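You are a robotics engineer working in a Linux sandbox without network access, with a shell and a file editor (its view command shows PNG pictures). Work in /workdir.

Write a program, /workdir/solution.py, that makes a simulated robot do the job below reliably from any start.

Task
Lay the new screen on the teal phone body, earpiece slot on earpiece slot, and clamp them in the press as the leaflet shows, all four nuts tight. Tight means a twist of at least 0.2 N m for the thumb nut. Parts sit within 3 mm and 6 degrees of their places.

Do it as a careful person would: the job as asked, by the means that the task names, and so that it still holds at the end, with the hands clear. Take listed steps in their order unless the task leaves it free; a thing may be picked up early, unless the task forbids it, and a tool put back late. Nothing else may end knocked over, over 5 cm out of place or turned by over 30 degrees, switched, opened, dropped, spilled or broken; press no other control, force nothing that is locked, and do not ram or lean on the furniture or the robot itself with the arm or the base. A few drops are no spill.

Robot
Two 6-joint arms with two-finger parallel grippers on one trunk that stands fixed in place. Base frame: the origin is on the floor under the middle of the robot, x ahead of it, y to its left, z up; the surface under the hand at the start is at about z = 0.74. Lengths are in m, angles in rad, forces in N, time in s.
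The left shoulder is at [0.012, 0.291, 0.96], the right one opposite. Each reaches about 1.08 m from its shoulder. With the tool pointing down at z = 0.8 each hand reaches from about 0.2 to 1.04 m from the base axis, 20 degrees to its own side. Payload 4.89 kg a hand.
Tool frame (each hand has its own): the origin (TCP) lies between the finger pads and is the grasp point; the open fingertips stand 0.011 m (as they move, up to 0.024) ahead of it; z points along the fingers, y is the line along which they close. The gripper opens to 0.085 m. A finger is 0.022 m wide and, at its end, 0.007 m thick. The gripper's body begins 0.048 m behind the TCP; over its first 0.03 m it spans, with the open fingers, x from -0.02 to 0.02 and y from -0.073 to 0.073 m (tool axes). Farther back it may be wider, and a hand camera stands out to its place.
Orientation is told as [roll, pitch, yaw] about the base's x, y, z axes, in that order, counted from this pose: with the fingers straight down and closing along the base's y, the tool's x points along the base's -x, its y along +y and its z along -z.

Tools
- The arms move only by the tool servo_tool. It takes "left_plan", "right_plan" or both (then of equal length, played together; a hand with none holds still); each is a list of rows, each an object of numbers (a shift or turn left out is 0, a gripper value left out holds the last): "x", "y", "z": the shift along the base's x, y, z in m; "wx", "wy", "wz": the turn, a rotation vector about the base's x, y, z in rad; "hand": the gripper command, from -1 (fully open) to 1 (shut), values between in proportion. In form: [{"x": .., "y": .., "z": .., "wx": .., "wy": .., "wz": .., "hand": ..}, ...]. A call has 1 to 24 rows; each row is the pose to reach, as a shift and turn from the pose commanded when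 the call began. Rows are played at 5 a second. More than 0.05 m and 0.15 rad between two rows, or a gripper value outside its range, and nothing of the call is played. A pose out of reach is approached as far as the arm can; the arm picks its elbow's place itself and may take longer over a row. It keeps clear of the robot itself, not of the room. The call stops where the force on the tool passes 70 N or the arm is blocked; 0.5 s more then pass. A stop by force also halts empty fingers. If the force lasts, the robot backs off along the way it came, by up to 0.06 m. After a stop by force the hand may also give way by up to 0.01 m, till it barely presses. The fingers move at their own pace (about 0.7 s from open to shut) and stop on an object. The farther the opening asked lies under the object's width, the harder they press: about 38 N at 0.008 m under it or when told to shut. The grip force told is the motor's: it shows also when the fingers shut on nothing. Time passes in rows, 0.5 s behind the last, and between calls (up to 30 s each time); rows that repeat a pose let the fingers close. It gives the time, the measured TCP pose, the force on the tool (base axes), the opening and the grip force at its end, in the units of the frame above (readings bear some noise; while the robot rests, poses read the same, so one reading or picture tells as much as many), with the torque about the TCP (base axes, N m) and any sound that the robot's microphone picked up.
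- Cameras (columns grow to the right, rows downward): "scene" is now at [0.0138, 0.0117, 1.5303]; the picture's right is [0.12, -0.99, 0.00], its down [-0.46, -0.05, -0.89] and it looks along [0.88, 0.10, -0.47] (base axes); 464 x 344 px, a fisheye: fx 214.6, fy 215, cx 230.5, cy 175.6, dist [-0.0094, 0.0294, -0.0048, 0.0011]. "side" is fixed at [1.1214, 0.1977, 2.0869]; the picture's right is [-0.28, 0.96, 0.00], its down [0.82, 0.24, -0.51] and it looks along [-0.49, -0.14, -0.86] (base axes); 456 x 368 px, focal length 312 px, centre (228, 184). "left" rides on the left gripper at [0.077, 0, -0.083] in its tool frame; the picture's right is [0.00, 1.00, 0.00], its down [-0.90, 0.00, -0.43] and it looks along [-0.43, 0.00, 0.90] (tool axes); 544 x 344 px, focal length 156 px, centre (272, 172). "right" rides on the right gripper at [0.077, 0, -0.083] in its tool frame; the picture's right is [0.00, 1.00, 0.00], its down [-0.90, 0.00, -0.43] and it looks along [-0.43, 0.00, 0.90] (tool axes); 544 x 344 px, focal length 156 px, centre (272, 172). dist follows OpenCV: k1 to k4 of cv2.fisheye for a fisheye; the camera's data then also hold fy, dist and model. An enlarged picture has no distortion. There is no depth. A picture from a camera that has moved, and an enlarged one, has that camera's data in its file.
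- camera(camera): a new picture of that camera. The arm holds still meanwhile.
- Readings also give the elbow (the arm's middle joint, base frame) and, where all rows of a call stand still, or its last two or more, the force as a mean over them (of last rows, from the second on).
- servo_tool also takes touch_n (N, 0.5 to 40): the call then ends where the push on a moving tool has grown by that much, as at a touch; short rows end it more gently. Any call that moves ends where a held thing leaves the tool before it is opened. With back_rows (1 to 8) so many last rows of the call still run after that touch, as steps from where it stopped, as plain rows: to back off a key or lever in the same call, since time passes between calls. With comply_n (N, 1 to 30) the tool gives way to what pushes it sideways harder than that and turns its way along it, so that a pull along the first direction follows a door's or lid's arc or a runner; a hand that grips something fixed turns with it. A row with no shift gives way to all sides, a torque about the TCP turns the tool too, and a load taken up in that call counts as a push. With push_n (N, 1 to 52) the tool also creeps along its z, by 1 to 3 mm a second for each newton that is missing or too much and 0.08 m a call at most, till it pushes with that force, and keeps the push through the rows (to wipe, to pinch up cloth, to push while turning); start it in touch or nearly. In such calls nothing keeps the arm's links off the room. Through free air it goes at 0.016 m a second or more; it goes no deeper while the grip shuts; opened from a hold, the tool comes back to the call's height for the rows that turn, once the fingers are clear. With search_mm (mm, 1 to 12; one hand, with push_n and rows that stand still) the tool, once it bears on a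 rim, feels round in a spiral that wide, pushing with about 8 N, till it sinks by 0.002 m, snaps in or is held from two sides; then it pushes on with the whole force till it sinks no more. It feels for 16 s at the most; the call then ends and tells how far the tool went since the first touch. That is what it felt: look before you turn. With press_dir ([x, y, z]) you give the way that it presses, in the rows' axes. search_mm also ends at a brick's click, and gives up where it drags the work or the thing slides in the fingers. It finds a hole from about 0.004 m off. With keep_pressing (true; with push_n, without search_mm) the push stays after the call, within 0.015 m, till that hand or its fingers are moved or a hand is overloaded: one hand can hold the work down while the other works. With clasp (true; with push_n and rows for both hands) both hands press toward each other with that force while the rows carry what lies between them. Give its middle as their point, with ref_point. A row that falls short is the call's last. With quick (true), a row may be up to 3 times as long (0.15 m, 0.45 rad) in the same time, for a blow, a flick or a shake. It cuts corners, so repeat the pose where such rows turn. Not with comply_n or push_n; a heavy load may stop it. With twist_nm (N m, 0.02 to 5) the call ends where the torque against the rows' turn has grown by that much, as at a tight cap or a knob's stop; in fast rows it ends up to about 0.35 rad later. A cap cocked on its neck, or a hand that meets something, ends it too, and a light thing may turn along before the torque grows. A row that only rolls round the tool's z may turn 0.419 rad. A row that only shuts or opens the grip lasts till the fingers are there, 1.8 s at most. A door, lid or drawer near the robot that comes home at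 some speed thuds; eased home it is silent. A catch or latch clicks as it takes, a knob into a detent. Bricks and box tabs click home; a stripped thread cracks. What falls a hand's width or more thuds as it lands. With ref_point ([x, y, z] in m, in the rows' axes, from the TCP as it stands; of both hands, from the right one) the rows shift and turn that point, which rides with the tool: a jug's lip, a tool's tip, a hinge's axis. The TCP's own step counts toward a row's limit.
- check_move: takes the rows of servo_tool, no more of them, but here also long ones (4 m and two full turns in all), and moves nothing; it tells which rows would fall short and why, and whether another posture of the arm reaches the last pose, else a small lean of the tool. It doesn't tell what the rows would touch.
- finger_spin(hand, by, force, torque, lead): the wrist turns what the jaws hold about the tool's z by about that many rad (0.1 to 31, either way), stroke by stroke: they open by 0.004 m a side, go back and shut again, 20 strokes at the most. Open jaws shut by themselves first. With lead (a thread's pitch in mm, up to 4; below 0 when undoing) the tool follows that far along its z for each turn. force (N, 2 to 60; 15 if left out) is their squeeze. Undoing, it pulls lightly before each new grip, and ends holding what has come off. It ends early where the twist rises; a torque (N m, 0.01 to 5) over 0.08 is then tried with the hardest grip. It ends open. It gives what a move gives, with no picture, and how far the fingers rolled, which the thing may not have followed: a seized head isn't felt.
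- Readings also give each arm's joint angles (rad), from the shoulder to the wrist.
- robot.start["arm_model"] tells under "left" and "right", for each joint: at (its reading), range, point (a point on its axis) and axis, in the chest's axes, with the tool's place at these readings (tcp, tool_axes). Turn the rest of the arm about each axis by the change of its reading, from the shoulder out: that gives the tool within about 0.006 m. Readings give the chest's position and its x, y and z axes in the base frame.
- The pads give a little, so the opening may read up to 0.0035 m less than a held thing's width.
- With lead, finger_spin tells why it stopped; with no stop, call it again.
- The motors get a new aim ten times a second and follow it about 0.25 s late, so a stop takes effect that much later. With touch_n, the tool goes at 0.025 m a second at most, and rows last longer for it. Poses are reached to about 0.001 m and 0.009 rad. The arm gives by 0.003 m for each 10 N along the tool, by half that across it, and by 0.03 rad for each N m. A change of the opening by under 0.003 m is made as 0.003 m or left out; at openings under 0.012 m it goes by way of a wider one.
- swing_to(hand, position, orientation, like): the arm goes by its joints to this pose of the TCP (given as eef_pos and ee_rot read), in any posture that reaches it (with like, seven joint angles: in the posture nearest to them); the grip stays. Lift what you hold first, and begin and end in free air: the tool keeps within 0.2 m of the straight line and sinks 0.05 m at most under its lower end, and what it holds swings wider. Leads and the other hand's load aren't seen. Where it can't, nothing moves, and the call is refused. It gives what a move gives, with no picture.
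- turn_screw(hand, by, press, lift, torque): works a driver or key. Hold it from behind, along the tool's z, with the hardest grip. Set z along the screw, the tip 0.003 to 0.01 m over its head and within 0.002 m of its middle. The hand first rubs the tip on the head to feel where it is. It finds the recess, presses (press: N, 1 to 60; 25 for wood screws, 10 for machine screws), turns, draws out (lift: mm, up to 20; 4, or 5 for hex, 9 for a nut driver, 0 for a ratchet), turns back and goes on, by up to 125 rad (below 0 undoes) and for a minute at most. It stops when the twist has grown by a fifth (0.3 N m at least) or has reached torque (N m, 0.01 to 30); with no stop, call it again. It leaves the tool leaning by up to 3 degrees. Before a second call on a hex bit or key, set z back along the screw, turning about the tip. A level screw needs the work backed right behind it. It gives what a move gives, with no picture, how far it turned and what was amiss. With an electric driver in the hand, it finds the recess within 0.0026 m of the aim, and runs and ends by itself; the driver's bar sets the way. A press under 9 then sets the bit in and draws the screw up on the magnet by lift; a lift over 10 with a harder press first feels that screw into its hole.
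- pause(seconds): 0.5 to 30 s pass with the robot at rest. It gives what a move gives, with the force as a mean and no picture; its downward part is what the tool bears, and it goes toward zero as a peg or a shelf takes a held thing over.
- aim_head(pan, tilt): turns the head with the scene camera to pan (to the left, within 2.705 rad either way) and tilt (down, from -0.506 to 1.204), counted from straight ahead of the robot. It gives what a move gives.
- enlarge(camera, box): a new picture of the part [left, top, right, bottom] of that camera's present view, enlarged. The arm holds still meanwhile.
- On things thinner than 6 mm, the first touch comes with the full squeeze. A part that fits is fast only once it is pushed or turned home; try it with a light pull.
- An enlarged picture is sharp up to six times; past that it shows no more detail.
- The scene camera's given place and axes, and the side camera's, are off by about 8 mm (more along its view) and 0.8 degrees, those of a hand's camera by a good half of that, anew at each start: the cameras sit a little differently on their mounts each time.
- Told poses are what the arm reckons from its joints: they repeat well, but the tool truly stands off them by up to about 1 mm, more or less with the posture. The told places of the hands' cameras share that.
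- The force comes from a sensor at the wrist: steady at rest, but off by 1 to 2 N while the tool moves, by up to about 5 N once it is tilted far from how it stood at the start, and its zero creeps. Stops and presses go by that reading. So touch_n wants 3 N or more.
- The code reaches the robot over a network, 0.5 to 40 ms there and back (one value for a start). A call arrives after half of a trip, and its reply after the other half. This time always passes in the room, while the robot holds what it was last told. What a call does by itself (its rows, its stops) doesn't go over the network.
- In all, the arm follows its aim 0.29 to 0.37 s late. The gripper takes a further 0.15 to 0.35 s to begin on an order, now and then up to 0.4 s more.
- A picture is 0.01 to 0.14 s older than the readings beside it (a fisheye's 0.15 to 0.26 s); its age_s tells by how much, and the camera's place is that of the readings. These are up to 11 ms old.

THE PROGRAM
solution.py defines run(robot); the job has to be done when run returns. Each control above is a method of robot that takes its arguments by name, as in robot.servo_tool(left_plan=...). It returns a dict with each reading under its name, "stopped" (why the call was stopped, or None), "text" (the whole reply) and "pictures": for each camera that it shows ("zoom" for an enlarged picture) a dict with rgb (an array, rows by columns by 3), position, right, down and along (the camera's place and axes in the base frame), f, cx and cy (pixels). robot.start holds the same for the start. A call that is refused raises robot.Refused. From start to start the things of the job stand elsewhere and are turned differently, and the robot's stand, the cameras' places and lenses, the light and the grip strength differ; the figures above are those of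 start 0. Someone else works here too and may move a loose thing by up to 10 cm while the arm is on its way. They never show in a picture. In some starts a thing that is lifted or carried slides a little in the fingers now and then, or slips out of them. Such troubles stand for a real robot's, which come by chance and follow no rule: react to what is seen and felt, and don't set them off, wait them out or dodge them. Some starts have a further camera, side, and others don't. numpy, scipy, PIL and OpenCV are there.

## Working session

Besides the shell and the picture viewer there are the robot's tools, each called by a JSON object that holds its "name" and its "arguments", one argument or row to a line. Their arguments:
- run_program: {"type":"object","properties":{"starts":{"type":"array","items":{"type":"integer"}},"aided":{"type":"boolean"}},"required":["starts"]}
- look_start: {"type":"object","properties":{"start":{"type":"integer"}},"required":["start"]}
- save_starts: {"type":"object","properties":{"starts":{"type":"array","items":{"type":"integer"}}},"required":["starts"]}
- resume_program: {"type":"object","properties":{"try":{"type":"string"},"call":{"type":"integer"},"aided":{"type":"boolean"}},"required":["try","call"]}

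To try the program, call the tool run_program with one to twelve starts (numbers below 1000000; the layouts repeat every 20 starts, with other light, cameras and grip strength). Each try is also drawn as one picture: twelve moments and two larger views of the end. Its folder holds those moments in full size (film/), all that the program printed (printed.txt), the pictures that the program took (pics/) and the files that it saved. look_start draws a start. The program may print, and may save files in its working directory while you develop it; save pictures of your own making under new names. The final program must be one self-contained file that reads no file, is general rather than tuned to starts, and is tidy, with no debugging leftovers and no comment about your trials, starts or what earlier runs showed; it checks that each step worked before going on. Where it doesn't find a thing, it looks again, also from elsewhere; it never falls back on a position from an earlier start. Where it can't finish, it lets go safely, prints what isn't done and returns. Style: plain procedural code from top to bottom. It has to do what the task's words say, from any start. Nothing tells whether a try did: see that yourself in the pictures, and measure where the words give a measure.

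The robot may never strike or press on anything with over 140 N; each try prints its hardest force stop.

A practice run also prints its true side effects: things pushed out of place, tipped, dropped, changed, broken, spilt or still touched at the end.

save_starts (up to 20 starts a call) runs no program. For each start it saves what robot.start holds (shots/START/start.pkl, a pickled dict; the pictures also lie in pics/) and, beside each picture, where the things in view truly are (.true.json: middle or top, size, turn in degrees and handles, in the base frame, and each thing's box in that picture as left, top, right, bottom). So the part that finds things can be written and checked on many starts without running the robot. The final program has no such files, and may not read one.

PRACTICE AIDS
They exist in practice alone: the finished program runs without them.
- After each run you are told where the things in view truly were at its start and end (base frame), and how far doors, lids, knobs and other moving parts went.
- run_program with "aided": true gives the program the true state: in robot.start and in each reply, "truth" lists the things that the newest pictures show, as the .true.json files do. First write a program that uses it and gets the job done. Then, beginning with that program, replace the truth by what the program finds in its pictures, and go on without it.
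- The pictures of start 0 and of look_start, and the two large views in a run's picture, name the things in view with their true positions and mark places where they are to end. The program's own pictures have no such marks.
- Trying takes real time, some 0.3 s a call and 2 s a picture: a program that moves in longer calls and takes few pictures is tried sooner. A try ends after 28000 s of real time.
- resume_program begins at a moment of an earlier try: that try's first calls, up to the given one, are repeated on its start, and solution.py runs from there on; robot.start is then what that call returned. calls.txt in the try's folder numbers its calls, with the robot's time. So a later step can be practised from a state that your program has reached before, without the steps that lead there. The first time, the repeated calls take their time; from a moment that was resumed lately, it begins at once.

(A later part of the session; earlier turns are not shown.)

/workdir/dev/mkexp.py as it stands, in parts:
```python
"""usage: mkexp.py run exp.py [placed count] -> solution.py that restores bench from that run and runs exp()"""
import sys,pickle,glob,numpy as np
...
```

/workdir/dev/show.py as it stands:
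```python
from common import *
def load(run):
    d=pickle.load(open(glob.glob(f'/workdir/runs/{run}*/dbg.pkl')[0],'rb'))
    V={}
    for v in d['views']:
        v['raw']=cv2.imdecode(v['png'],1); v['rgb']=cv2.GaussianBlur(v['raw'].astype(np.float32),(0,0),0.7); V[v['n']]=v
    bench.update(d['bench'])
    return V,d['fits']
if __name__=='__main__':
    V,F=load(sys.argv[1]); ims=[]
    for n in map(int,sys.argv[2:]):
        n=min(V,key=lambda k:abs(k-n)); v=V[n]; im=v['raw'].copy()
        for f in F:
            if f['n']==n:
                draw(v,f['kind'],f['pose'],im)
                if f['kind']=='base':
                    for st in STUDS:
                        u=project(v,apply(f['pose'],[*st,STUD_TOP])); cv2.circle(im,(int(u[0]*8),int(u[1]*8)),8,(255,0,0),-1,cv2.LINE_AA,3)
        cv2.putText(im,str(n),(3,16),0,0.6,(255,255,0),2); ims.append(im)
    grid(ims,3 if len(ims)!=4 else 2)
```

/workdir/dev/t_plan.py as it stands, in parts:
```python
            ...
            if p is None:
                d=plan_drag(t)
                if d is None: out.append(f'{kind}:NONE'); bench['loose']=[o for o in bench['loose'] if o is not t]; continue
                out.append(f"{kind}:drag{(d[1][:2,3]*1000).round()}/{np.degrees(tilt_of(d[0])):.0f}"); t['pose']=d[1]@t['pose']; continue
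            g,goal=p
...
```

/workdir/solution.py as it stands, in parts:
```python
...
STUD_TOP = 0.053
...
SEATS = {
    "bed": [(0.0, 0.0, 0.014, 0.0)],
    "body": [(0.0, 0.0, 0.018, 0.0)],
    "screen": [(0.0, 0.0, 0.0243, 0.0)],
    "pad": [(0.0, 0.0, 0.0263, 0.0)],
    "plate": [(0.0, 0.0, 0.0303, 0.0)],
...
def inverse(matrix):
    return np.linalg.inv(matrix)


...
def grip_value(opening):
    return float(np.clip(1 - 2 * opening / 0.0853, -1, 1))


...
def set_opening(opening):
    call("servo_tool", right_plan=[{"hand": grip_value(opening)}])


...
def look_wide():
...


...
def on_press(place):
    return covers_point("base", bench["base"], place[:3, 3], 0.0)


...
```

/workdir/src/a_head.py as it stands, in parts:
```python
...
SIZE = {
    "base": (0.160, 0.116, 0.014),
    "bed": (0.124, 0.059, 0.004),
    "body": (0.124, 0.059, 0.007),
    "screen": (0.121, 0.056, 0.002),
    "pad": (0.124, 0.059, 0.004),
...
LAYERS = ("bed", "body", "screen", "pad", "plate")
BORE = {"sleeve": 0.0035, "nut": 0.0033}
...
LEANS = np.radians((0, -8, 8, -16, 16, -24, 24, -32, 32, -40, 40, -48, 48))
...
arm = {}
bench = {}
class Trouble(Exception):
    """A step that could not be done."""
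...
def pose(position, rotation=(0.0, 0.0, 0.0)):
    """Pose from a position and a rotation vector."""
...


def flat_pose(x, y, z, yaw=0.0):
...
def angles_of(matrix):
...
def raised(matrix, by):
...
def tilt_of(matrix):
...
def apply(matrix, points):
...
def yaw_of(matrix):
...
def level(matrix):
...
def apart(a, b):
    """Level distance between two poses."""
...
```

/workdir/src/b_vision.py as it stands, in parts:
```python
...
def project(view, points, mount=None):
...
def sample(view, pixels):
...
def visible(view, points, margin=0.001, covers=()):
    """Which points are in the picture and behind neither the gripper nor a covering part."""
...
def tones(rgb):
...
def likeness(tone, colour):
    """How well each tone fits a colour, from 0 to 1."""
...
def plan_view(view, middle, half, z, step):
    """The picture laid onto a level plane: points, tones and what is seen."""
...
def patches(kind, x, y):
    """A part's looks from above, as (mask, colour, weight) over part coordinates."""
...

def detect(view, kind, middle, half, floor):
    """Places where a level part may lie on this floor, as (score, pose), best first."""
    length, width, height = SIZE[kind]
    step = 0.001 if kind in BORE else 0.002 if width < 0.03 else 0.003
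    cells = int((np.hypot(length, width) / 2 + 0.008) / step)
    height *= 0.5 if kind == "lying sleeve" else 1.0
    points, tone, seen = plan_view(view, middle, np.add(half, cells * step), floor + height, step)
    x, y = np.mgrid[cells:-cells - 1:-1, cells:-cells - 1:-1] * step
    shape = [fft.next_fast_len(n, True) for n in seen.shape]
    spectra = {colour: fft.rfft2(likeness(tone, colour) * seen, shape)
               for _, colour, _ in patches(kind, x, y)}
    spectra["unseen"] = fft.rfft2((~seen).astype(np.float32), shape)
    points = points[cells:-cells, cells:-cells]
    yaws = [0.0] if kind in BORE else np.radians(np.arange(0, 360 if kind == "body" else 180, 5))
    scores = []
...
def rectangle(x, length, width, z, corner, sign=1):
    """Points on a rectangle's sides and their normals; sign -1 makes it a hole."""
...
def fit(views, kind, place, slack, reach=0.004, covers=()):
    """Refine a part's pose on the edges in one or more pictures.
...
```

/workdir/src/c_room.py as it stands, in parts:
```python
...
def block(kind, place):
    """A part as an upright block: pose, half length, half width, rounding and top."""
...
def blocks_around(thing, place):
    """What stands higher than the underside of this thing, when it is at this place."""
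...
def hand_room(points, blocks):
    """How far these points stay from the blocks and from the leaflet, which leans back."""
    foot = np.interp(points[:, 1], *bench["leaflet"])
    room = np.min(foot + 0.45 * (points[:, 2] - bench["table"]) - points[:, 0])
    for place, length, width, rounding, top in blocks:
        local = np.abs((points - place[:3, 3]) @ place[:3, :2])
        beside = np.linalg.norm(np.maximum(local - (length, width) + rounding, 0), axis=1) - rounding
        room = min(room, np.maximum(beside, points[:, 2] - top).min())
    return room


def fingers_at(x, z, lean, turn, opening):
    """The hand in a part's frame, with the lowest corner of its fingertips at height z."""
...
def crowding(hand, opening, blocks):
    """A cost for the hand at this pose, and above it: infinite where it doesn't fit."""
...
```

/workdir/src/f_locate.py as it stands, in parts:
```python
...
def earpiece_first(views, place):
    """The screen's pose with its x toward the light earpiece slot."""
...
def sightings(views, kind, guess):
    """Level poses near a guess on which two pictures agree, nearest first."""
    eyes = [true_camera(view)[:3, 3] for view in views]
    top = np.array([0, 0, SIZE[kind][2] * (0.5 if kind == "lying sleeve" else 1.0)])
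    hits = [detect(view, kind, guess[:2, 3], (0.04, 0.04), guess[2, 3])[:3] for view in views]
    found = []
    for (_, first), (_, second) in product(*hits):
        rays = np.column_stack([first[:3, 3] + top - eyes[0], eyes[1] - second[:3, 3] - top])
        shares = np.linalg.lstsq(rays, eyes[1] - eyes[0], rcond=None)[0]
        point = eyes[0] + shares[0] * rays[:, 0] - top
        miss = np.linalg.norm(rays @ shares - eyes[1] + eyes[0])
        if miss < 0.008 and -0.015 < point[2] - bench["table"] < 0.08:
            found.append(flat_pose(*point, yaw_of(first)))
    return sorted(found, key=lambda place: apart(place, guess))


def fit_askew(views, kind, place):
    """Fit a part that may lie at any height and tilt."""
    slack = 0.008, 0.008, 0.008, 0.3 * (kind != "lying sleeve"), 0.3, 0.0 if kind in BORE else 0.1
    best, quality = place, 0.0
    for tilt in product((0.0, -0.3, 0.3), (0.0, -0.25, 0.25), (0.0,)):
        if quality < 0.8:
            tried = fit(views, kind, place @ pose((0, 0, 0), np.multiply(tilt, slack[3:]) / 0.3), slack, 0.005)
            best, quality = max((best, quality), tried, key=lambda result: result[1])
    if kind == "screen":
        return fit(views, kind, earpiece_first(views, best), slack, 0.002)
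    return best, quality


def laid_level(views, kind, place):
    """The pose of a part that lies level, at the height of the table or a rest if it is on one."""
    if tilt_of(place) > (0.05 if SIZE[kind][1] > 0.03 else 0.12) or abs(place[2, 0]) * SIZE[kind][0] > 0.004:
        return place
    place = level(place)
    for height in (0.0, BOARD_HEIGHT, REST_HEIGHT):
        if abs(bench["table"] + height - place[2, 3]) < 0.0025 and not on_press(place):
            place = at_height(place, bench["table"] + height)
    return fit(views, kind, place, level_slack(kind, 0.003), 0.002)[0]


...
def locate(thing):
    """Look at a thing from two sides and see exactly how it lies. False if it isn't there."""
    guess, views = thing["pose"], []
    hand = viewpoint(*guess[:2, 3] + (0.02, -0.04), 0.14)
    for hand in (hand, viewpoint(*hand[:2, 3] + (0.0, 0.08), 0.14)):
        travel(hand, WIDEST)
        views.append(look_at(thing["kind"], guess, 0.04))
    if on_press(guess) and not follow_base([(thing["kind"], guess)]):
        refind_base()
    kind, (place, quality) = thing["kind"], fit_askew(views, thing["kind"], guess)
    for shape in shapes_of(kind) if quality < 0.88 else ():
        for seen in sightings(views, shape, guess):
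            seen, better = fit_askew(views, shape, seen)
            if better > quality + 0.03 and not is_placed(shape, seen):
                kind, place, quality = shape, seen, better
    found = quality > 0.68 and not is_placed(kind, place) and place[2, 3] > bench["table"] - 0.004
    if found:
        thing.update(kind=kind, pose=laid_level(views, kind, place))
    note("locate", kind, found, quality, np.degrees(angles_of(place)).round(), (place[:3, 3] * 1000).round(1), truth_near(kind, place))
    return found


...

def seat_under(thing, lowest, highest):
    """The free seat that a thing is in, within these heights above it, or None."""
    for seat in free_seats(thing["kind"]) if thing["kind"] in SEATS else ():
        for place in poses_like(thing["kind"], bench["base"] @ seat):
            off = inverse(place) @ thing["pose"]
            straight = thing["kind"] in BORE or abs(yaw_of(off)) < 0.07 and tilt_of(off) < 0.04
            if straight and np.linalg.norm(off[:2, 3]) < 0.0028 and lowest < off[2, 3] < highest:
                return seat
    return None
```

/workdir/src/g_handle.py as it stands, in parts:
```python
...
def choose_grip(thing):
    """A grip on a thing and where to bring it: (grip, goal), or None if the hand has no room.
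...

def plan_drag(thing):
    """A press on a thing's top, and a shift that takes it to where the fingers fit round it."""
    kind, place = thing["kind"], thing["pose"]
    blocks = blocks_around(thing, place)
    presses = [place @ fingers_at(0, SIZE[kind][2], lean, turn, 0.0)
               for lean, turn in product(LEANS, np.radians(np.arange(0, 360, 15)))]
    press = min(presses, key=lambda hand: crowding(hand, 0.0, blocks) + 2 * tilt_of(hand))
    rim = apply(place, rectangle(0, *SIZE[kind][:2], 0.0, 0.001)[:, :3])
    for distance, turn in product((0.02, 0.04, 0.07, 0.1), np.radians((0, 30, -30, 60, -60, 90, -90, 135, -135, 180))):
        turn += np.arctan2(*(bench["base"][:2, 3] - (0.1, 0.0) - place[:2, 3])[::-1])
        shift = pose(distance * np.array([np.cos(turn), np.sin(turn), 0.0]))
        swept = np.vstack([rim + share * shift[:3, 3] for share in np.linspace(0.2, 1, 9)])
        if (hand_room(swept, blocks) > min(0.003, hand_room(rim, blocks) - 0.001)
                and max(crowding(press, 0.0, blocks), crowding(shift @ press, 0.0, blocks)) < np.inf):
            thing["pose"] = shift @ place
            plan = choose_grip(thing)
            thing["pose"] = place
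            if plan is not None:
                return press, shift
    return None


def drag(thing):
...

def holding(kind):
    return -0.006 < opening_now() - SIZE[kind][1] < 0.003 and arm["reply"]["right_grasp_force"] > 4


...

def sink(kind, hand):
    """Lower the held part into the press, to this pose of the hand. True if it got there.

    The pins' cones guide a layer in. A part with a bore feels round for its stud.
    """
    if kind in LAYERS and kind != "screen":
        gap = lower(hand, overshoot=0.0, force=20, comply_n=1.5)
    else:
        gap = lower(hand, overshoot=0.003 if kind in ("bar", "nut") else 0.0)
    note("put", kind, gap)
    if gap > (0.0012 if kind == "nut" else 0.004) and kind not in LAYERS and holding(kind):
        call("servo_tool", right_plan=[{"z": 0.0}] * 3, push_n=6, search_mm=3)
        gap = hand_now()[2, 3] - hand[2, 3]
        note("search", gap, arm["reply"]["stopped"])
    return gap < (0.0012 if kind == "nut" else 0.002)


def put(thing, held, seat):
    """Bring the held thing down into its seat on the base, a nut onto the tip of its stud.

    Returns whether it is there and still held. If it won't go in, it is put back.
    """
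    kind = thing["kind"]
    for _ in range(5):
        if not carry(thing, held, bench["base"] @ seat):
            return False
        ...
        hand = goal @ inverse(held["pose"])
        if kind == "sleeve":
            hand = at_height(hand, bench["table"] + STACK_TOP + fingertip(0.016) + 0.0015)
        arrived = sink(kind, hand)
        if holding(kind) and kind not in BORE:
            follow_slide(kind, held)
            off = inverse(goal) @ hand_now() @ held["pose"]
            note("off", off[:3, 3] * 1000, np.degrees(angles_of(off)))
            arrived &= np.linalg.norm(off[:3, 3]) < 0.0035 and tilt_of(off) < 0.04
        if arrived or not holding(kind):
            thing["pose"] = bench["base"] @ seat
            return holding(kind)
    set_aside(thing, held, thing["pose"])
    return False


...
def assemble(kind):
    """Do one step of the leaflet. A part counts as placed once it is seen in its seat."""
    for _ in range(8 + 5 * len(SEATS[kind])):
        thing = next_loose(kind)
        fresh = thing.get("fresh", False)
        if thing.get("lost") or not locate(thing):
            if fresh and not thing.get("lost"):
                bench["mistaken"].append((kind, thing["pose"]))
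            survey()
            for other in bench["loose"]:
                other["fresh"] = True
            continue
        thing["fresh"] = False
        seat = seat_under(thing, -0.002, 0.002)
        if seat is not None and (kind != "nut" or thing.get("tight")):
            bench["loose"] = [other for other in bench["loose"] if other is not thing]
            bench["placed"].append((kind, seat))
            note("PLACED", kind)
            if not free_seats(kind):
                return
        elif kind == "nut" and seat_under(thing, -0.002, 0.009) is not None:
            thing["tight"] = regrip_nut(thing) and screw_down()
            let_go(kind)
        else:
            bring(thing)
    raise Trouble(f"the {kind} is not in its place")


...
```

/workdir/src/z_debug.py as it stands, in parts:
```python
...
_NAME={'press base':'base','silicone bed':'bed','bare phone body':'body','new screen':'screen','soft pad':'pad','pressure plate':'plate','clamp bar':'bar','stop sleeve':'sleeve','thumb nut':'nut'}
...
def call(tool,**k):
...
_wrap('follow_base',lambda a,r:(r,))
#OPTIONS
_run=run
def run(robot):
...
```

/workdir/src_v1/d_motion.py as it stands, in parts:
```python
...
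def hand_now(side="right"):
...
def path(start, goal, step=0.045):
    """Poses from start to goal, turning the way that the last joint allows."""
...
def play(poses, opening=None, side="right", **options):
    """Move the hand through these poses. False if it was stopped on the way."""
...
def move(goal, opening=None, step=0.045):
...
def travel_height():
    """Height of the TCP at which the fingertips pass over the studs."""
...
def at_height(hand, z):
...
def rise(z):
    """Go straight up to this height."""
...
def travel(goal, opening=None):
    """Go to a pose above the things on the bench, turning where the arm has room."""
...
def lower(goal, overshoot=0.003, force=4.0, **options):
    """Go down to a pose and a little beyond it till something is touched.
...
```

View /workdir/m1.png

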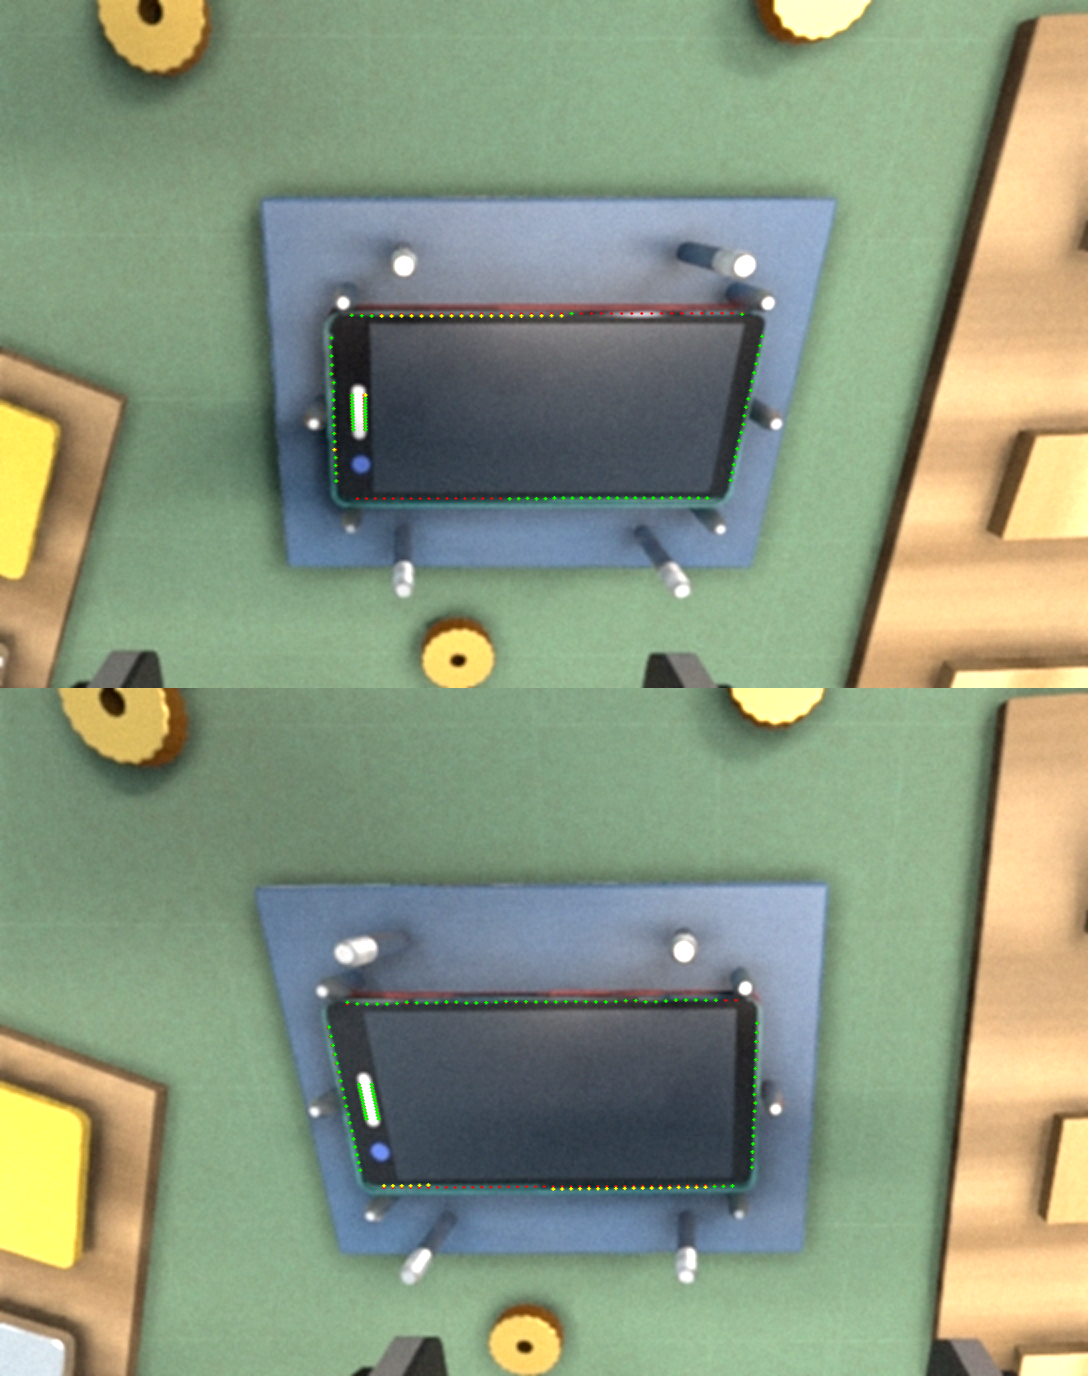

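```bash
cd /workdir/dev; cat > t_neg.py <<'E'
from show import *
import re
def note(*a): pass
res={}
for r in sorted(glob.glob(f'/workdir/runs/{sys.argv[1]}*')):
    V,F=load(r.split('/')[-1]); placed=list(bench['placed']); ns=sorted(V)
    P=[(int(m[1]),m[2]) for m in re.finditer(r'\[(\d+) t\d+\] PLACED (\w+)',open(r+'/log.txt').read())]
    for i,(n,k) in enumerate(P[:-1]):
        bf=[f for f in F if f['kind']=='base' and f['n']<=n][-1]; base=bf['pose']
        vs=[V[m] for m in [m for m in ns if m<bf['n']][-2:]]
        kind,seat=placed[i+1]
        g=base@seat
        if visible(vs[0],g[:3,3][None]).all() and visible(vs[1],g[:3,3][None]).all():
            p,q=fit_askew(vs,kind,g); res.setdefault(kind,[]).append(f"{q:.2f}/{np.linalg.norm(p[:3,3]-g[:3,3])*1000:.0f}")
for k in res: print(k,' '.join(res[k]))
E
python3 t_neg.py 020
```

```text
body 0.26/8 0.29/7 0.31/10 0.27/13 0.35/29 0.20/24
screen 0.72/1 0.65/11 0.78/4 0.72/0 0.70/1
pad 0.00/0 0.00/0 0.30/5 0.00/0 0.15/2
plate 0.31/17 0.21/18 0.11/11 0.34/19 0.13/15
sleeve 0.28/5 0.35/27 0.27/5 0.33/12 0.31/8
bar 0.30/6 0.34/3 0.32/2 0.28/3
nut 0.48/6 0.48/8 0.38/7 0.41/4 0.52/19 0.39/5 0.33/11 0.41/6
```

```bash
cd /workdir/dev; cat > t_neg2.py <<'E'
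from show import *
import re
def note(*a): pass
def coloured(views, kind, place):
    length,width,height=SIZE[kind]
    x,y=np.meshgrid(np.linspace(-.5,.5,30)*length,np.linspace(-.5,.5,15)*width)
    out=[]
    for view in views:
        pts=apply(place,np.stack([x,y,0*x+height],-1)); tone=tones(sample(view,project(view,pts)))
        mask,col,_=patches(kind,x,y)[0]
        out.append(likeness(tone,col)[mask].mean())
    return np.mean(out)
pos={};neg={}
for r in sorted(glob.glob(f'/workdir/runs/{sys.argv[1]}*')):
    V,F=load(r.split('/')[-1]); placed=list(bench['placed']); ns=sorted(V)
    L=open(r+'/log.txt').read()
    P=[(int(m[1]),m[2]) for m in re.finditer(r'\[(\d+) t\d+\] PLACED (\w+)',L)]
    for m in re.finditer(r'\[(\d+) t\d+\] locate (\w+) True',L):
        f=[f for f in F if f['kind']==m[2] and f['n']<=int(m[1]) and len(f['ns'])==2][-1]
        pos.setdefault(m[2],[]).append(coloured([V[k] for k in f['ns']],m[2],f['pose']))
    for i,(n,k) in enumerate(P[:-1]):
        bf=[f for f in F if f['kind']=='base' and f['n']<=n][-1]; base=bf['pose']
        vs=[V[m] for m in [m for m in ns if m<bf['n']][-2:]]
        kind,seat=placed[i+1]
        g=base@seat
        if visible(vs[0],g[:3,3][None]).all() and visible(vs[1],g[:3,3][None]).all():
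            neg.setdefault(kind,[]).append(coloured(vs,kind,g))
for k in pos: print(k,'+',np.sort(pos[k]).round(2)[:12],'-',np.sort(neg.get(k,[])).round(2))
E
python3 t_neg2.py 020
```

```text
bed + [1. 1. 1. 1. 1. 1. 1. 1. 1. 1. 1. 1.] - []
body + [0.97 0.99 1.   1.   1.   1.   1.   1.   1.   1.   1.   1.  ] - [0. 0. 0. 0. 0. 0.]
screen + [0.86 0.93 0.96 0.97 0.98 0.98 0.98 0.99 0.99 0.99 0.99 0.99] - [0.39 0.4  0.41 0.43 0.44]
pad + [1. 1. 1. 1. 1. 1. 1. 1. 1. 1.] - [0. 0. 0. 0. 0.]
plate + [0.97 0.99 0.99 1.   1.   1.   1.   1.   1.   1.  ] - [0. 0. 0. 0. 0.]
sleeve + [0.89 0.9  0.9  0.91 0.92 0.92 0.93 0.94 0.94 0.94 0.94 0.94] - [0.03 0.11 0.15 0.16 0.17]
bar + [0.95 0.95 0.95 0.95 0.96 0.96 0.96 0.96 0.96 0.96 0.97 0.97] - [0.07 0.1  0.12 0.13]
nut + [1. 1. 1. 1. 1. 1. 1. 1. 1. 1. 1. 1.] - [0. 0. 0. 0. 0. 0. 0. 0.]
```

```bash
cd /workdir; python3 - <<'E'
import re
def sub(f,a,b,cnt=1):
    s=open(f).read(); assert s.count(a)>=1,(f,a); open(f,'w').write(s.replace(a,b) if cnt==0 else s.replace(a,b,cnt))
sub('src/b_vision.py','''def detect(view, kind, middle, half, floor):
    """Places where a level part may lie on this floor, as (score, pose), best first."""
    length, width, height = SIZE[kind]
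''','''def face_height(kind):
    """Height of the level plane that a part's looks from above are counted in."""
    return SIZE[kind][2] * (0.5 if kind == "lying sleeve" else 1.0)


def coloured(view, kind, place):
    """The share of a part's top that has its colour."""
    x, y = np.meshgrid(np.linspace(-0.5, 0.5, 30) * SIZE[kind][0], np.linspace(-0.5, 0.5, 15) * SIZE[kind][1])
    points = apply(place, np.stack([x, y, 0 * x + face_height(kind)], axis=-1))
    mask, colour, _ = patches(kind, x, y)[0]
    return likeness(tones(sample(view, project(view, points))), colour)[mask].mean()


def detect(view, kind, middle, half, floor):
    """Places where a level part may lie on this floor, as (score, pose), best first."""
    length, width, _ = SIZE[kind]
''')
sub('src/b_vision.py','''    height *= 0.5 if kind == "lying sleeve" else 1.0
    points, tone, seen = plan_view(view, middle, np.add(half, cells * step), floor + height, step)''','''    points, tone, seen = plan_view(view, middle, np.add(half, cells * step), floor + face_height(kind), step)''')
sub('src/f_locate.py','''np.array([0, 0, SIZE[kind][2] * (0.5 if kind == "lying sleeve" else 1.0)])''','''np.array([0, 0, face_height(kind)])''')
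s=open('src/f_locate.py').read()
a=s.index('def fit_askew'); b=s.index('def laid_level')
s=s[:a]+'''def fit_askew(views, kind, place):
    """Fit a part that may lie at any height and tilt. A wrong colour spoils the fit's quality."""
    slack = np.array([0.008, 0.008, 0.008, 0.3 * (kind != "lying sleeve"), 0.3, 0.1 * (kind not in BORE)])
    best, quality, margin = place, 0.0, 0.0
    if kind in BORE:
        (best, quality), margin = fit(views, kind, level(place), slack * (1, 1, 1, 0, 0, 0), 0.005), 0.12
    for tilt in product((0, -1, 1), (0, -0.8, 0.8), (0,)):
        if quality + margin < 0.8:
            tried, better = fit(views, kind, place @ pose((0, 0, 0), tilt * slack[3:]), slack, 0.005)
            if better > quality + margin:
                best, quality, margin = tried, better, 0.0
    if kind == "screen":
        best, quality = fit(views, kind, earpiece_first(views, best), slack, 0.002)
    colour = np.mean([coloured(view, kind, best) for view in views])
    return best, quality * np.interp(colour, (0.45, 0.7), (0.0, 1.0))


'''+s[b:]
s=s.replace("found = quality > 0.68 and","found = quality > 0.58 and")
s=s.replace('''            straight = thing["kind"] in BORE or abs(yaw_of(off)) < 0.07 and tilt_of(off) < 0.04
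            if straight and np.linalg.norm(off[:2, 3]) < 0.0028 and lowest < off[2, 3] < highest:
                return seat''','''            centred = np.linalg.norm(off[:2, 3]) < (0.006 if thing["kind"] in BORE else 0.0028)
            straight = thing["kind"] in BORE or abs(yaw_of(off)) < 0.07 and tilt_of(off) < 0.05
            if centred and straight and -0.004 < off[2, 3] < highest:
                return seat''')
s=s.replace('''def seat_under(thing, lowest, highest):
    """The free seat that a thing is in, within these heights above it, or None."""''','''def seat_under(thing, highest):
    """The free seat that a thing is in, no higher above it than this, or None."""''')
open('src/f_locate.py','w').write(s)

sub('src/g_handle.py','seat_under(thing, -0.002, 0.002)','seat_under(thing, 0.004 if kind == "sleeve" else 0.0025)')
sub('src/g_handle.py','seat_under(thing, -0.002, 0.009)','seat_under(thing, 0.009)')
s=open('src/g_handle.py').read()
a=s.index('def plan_drag'); b=s.index('def holding')
s=s[:a]+'''def pushes(thing):
    """The free ways to push a thing along, shortest first, as (hand behind it, opening, end pose)."""
    kind, place = thing["kind"], level(thing["pose"])
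    blocks = blocks_around(thing, place)
    rim = apply(place, rectangle(0, *SIZE[kind][:2], 0.0, 0.001)[:, :3])
    for distance, turn in product((0.02, 0.04, 0.06, 0.09), range(0, 360, 30 if kind in BORE else 90)):
        frame = place @ flat_pose(0, 0, 0, np.radians(turn))
        depth, face = SIZE[kind][:2] if turn % 180 == 0 else SIZE[kind][1::-1]
        shift, opening = pose(distance * frame[:3, 0]), min(0.45 * face, 0.04)
        swept = np.vstack([rim + share * shift[:3, 3] for share in np.linspace(0.2, 1, 9)])
        if hand_room(swept, blocks) < min(0.003, hand_room(rim, blocks) - 0.001):
            continue
        hands = [frame @ fingers_at(-depth / 2 - 0.015 - SIZE[kind][2] * abs(np.tan(lean)), 0.002, lean, flip, opening)
                 for lean, flip in product(LEANS, (0.0, np.pi))]
        costs = [crowding(hand, opening, blocks + [block(kind, place)]) + crowding(shift @ hand, opening, blocks)
                 + 2 * tilt_of(hand) for hand in hands]
        if min(costs) < np.inf:
            yield hands[np.argmin(costs)], opening, shift @ place


def plan_push(thing):
    """A push that takes a thing to where the fingers fit round it, or else farthest into the open."""
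    place, best, lowest = thing["pose"], None, np.inf
    for hand, opening, end in pushes(thing):
        thing["pose"] = end
        plan = choose_grip(thing)
        thing["pose"] = place
        if plan is not None:
            return hand, opening, end
        cost = apart(end, raised(bench["base"], 0.0) @ pose((0, 0, 0)) + pose((-0.2, 0, 0)) - np.eye(4))
        if cost < lowest:
            best, lowest = (hand, opening, end), cost
    if best is None:
        raise Trouble(f"the hand has no room to take the {thing['kind']}")
    return best


def push(thing):
    hand, opening, end = plan_push(thing)
    note("push", np.degrees(angles_of(hand)).round(), end[:2, 3] - thing["pose"][:2, 3])
    if travel(at_height(hand, travel_height()), opening) and lower(hand, overshoot=0.0) < 0.003:
        way = end[:3, 3] - thing["pose"][:3, 3]
        way *= 1 + 0.004 / np.linalg.norm(way)
        play(path(hand_now(), pose(way) @ hand_now(), 0.005), touch_n=6)
        move(pose(-0.01 * way / np.linalg.norm(way)) @ hand_now())
        thing["pose"] = end
    rise(travel_height())


'''+s[b:]
s=s.replace('''apart(end, raised(bench["base"], 0.0) @ pose((0, 0, 0)) + pose((-0.2, 0, 0)) - np.eye(4))''','''apart(end, pose((-0.2, 0, 0)) @ bench["base"])''')
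s=s.replace("        drag(thing)\n","        push(thing)\n")
a=s.index('def sink'); b=s.index('def put(')
s=s[:a]+'''def sink(kind, hand):
    """Lower the held part into the press, to this pose of the hand. True if it got there.

    The pins' cones guide a layer in. A part with a bore feels round for its stud.
    """
    if kind in LAYERS and kind != "screen":
        gap = lower(hand, overshoot=0.0, force=20, comply_n=1.5)
    else:
        gap = lower(hand, overshoot=0.003 if kind in ("bar", "nut") else 0.0)
    note("put", kind, gap)
    enough = 0.0012 if kind == "nut" else 0.002
    if gap > enough and kind not in LAYERS and holding(kind):
        call("servo_tool", right_plan=[{"z": 0.0}] * 3, push_n=6, search_mm=3)
        gap = hand_now()[2, 3] - hand[2, 3]
        note("search", gap, arm["reply"]["stopped"])
    return gap < enough


'''+s[b:]
s=s.replace('''arrived &= np.linalg.norm(off[:3, 3]) < 0.0035 and tilt_of(off) < 0.04''','''arrived &= np.linalg.norm(off[:2, 3]) < 0.005 and off[2, 3] < 0.003 and tilt_of(off) < 0.05''')
open('src/g_handle.py','w').write(s)
sub('src/c_room.py','''    """How far these points stay from the blocks and from the leaflet, which leans back."""
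    foot = np.interp(points[:, 1], *bench["leaflet"])
    room = np.min(foot + 0.45 * (points[:, 2] - bench["table"]) - points[:, 0])
''','''    """How far these points stay from the blocks, the wall and the leaflet, which leans back."""
    foot = np.interp(points[:, 1], *bench["leaflet"])
    room = min(np.min(foot + 0.45 * (points[:, 2] - bench["table"]) - points[:, 0]),
               points[:, 1].min() - bench["wall"] - 0.01)
''')
sub('dev/t_plan.py','''                d=plan_drag(t)
''','''                try: d=plan_push(t)
                except Trouble: d=None
''')
sub('dev/t_plan.py','''f"{kind}:drag{(d[1][:2,3]*1000).round()}/{np.degrees(tilt_of(d[0])):.0f}"); t['pose']=d[1]@t['pose']''','''f"{kind}:push{((d[2]-t['pose'])[:2,3]*1000).round()}/{np.degrees(angles_of(d[0])).round()}"); t['pose']=d[2]''')
E
cd dev; python3 t_plan.py 3 0 19; python3 t_neg.py 020; cat > t_moved.py <<'E'
from common import *
def note(*a): pass
d=pickle.load(open(glob.glob(f'/workdir/runs/{sys.argv[1]}*/dbg.pkl')[0],'rb')); bench.update(d['bench'])
t=[t for t in bench['loose'] if t['kind']=='bar'][0]; p0=t['pose']
for dx,dy,yaw in [(0,0,0),(-.067,-.02,0),(0.05,0,0),(-.1,0,-.15),(0.08,0.01,-.15)]:
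    t['pose']=pose((dx,dy,0))@p0@flat_pose(0,0,0,yaw); t0=time.time(); out=[]
    for _ in range(4):
        p=choose_grip(t)
        if p is not None: out.append(f'grip {np.degrees(tilt_of(p[0])):.0f}'); break
        try: h,o,e=plan_push(t)
        except Trouble: out.append('NONE'); break
        out.append(f"push{((e-t['pose'])[:2,3]*1000).round()}/{np.degrees(angles_of(h)).round()}"); t['pose']=e
    print(dx,dy,out,round(time.time()-t0,1))
E
python3 t_moved.py 020_start43
```

```text
3 wall -0.705 n 15 2.4s bar:push[-16.  89.]/[  0. -32. -80.]
0 wall -0.591 n 15 7.4s screen:stage lean48; sleeve:stage lean16; bar:direct lean0 x24; nut:stage lean16
19 wall -0.618 n 15 3.0s plate:stage lean16; bar:stage lean32
body 0.00/11 0.00/7 0.00/10 0.00/13 0.00/29 0.00/25
screen 0.00/1 0.00/11 0.00/4 0.00/1 0.00/1
pad 0.00/0 0.00/0 0.00/5 0.00/0 0.00/2
plate 0.00/17 0.00/18 0.00/11 0.00/20 0.00/9
sleeve 0.00/8 0.00/27 0.00/6 0.00/12 0.00/6
bar 0.00/8 0.00/6 0.00/5 0.00/4
nut 0.00/6 0.00/8 0.00/7 0.00/2 0.00/20 0.00/5 0.00/9 0.00/5
0 0 ['push[-7. 39.]/[ -0. -32. -80.]', 'NONE'] 0.7
-0.067 -0.02 ['push[-15.  89.]/[ -0. -32. -80.]', 'grip 0'] 0.6
0.05 0 ['push[-7. 39.]/[ -0. -32. -80.]', 'NONE'] 0.7
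-0.1 0 ['push[-0. 20.]/[ -0. -24. -89.]', 'grip 48'] 0.3
0.08 0.01 ['push[-1. 40.]/[  0. -32. -89.]', 'NONE'] 0.8
```

```bash
cd /workdir; python3 - <<'E'
s=open('src/g_handle.py').read()
a=s.index('def pushes'); b=s.index('def plan_push')
s=s[:a]+'''def pushes(thing):
    """The free ways to push a thing along, shortest first, as (hand behind it, opening, end pose)."""
    kind, place = thing["kind"], level(thing["pose"])
    blocks = blocks_around(thing, place)
    rim = apply(place, rectangle(0, *SIZE[kind][:2], 0.0, 0.001)[:, :3])
    for distance, way in product((0.02, 0.04, 0.06, 0.09), range(0, 360, 30 if kind in BORE else 90)):
        frame = place @ flat_pose(0, 0, 0, np.radians(way))
        depth, face = SIZE[kind][:2] if way % 180 == 0 else SIZE[kind][1::-1]
        shift = pose(distance * frame[:3, 0])
        swept = np.vstack([rim + share * shift[:3, 3] for share in np.linspace(0.2, 1, 9)])
        if hand_room(swept, blocks) < min(0.003, hand_room(rim, blocks) - 0.001):
            continue
        best, lowest = None, np.inf
        for lean, turn in product(LEANS, (0, 180, 90, 270)):
            opening = 0.0 if turn % 180 else min(0.45 * face, 0.04)
            behind = depth / 2 + 0.015 + SIZE[kind][2] * abs(np.tan(lean))
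            hand = frame @ fingers_at(-behind, 0.002, lean, np.radians(turn), opening)
            cost = 2 * abs(lean) + (opening == 0) + crowding(shift @ hand, opening, blocks)
            cost += crowding(hand, opening, blocks + [block(kind, place)]) if cost < lowest else 0.0
            if cost < lowest:
                best, lowest = (hand, opening, shift @ place), cost
        if best is not None:
            yield best


'''+s[b:]
open('src/g_handle.py','w').write(s)
s=open('src/z_debug.py').read()
s=s.replace('#OPTIONS\n','''import os as _os
#OPTIONS
''')
open('src/z_debug.py','w').write(s)
E
cat > dev/opt_drop.py <<'E'
# practice only: drop things on the way, skip the screwing
import random as _r
_state={'rng':None,'dropped':{}}
_carry=carry
def carry(thing,held,goal):
    if _state['rng'] is None: _state['rng']=_r.Random(int(bench['base'][0,3]*1e6)); _state['mode']=MODE or _state['rng'].choice(['layers','small'])
    rng=_state['rng']; k=thing['kind']
    want=(k in LAYERS and k!='screen') if _state['mode']=='layers' else k in ('sleeve','bar','nut')
    key=(k,len(bench['placed']))
    if want and on_press(goal) and key not in _state['dropped'] and holding(k) and rng.random()<PROB:
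        _state['dropped'][key]=1
        hover=at_height(goal,bench['table']+STUD_TOP+0.022)@inverse(held['pose'])
        P=path(hand_now(),hover); n=rng.randrange(0,len(P)+1)
        start=hand_now(); rows=[]
        for i,hand in enumerate(P[:20]+[P[:20][-1]]):
            turn=Rotation.from_matrix(hand[:3,:3]@start[:3,:3].T).as_rotvec()
            rows.append(dict(zip(("x","y","z","wx","wy","wz"),np.r_[hand[:3,3]-start[:3,3],turn].tolist())))
            if i>=n-1: rows[-1]['hand']=grip_value(SIZE[k][1]+0.008)
            if i>=n+3: break
        call('servo_tool',right_plan=rows); set_opening(SIZE[k][1]-0.008)
        note('INJECT DROP',k,n,len(P),hand_now()[:3,3])
        view=look_wide()
        note('TRUTH',[(list(np.round(t['centre'],3)),t['yaw'],t['tilt']) for t in view['truth'] or [] if _NAME.get(t['name'])==k])
    return _carry(thing,held,goal)
def screw_down():
    call('finger_spin',hand='right',by=2.6,torque=0.08,lead=1.0); return True
_seat_under=seat_under
def seat_under(thing,highest): return _seat_under(thing,0.009 if thing['kind']=='nut' and thing.get('tight') else highest)
SEATS['nut']=[(x,y,0.049,0.0) for x,y,_,_ in SEATS['nut']]
_assemble=assemble
def assemble(kind):
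    if _state.get('mode')=='layers' and kind not in LAYERS: return
    try: _assemble(kind)
    except Trouble as t:
        note('TROUBLE',t); print('TROUBLE',t)
        if kind in LAYERS or kind!='nut': raise
E
cat > build.sh <<'E'
#!/bin/bash
cd /workdir
if [ "$1" = final ]; then cat src/[a-y]_*.py | grep -v '^ *note(' > solution.py
else cat src/[a-z]_*.py > solution.py
  if [ -n "$1" ]; then python3 - "$@" <<'P'
import sys
s=open('solution.py').read()
open('solution.py','w').write(s.replace('#OPTIONS\n','\n'.join(sys.argv[2:])+'\n'+open(sys.argv[1]).read()))
P
  fi
fi
python3 -m py_compile solution.py && wc -l solution.py
E
cd dev;  python3 t_moved.py 020_start43; cd ..; ./build.sh dev/opt_drop.py "MODE='layers'" "PROB=1"
```

```text
0 0 ['push[-7. 39.]/[ -0. -32. -80.]', 'NONE'] 1.5
-0.067 -0.02 ['push[-15.  89.]/[ -0. -32. -80.]', 'grip 0'] 1.3
0.05 0 ['push[-7. 39.]/[ -0. -32. -80.]', 'NONE'] 1.5
-0.1 0 ['push[-0. 20.]/[ -0. -24. -89.]', 'grip 48'] 0.4
0.08 0.01 ['push[-1. 40.]/[  0. -32. -89.]', 'push[-90.  -1.]/[ -0. -16. -89.]', 'push[-20.  -0.]/[ -0. -16. -89.]', 'grip 40'] 2.9
1498 solution.py
```

```bash
cd /workdir; python3 - <<'E'
s=open('src/g_handle.py').read()
a=s.index('def plan_push'); b=s.index('    note("push"')
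s=s[:a]+'''def plan_push(thing, further):
    """A push after which, with so many further ones, the fingers fit round a thing; or None."""
    place = thing["pose"]
    for hand, opening, end in pushes(thing):
        thing["pose"] = end
        plan = plan_push(thing, further - 1) if further else choose_grip(thing)
        thing["pose"] = place
        if plan is not None:
            return hand, opening, end
    return None


def push(thing):
    plan = plan_push(thing, 0) or plan_push(thing, 1) or plan_push(thing, 2)
    if plan is None:
        raise Trouble(f"the hand has no room to take the {thing['kind']}")
    hand, opening, end = plan
'''+s[b:]
open('src/g_handle.py','w').write(s)
E
cd dev; sed -i 's/try: h,o,e=plan_push(t)/try: h,o,e=plan_push(t,0) or plan_push(t,1) or plan_push(t,2)/; s/except Trouble/except TypeError/' t_moved.py; sed -i 's/d=plan_push(t)/d=plan_push(t,0) or plan_push(t,1)/' t_plan.py; python3 t_moved.py 020_start43; cd ..; ./build.sh dev/opt_drop.py "MODE='layers'" "PROB=1"
```

```text
0 0 ['push[-89. -15.]/[  0. -24. -80.]', 'push[-10.  59.]/[ -0. -32. -80.]', 'grip 48'] 15.6
-0.067 -0.02 ['push[-15.  89.]/[ -0. -32. -80.]', 'grip 0'] 1.2
0.05 0 ['push[-39.  -7.]/[  0. -24. -80.]', 'push[-89. -15.]/[  0. -24. -80.]', 'push[-15.  89.]/[ -0. -32. -80.]', 'grip 0'] 101.4
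-0.1 0 ['push[-0. 20.]/[ -0. -24. -89.]', 'grip 48'] 0.4
0.08 0.01 ['push[-0. 20.]/[  0. -32. -89.]', 'push[-60.  -1.]/[ -0. -16. -89.]', 'push[-90.  -1.]/[ -0. -16. -89.]', 'grip 48'] 44.8
1496 solution.py
```

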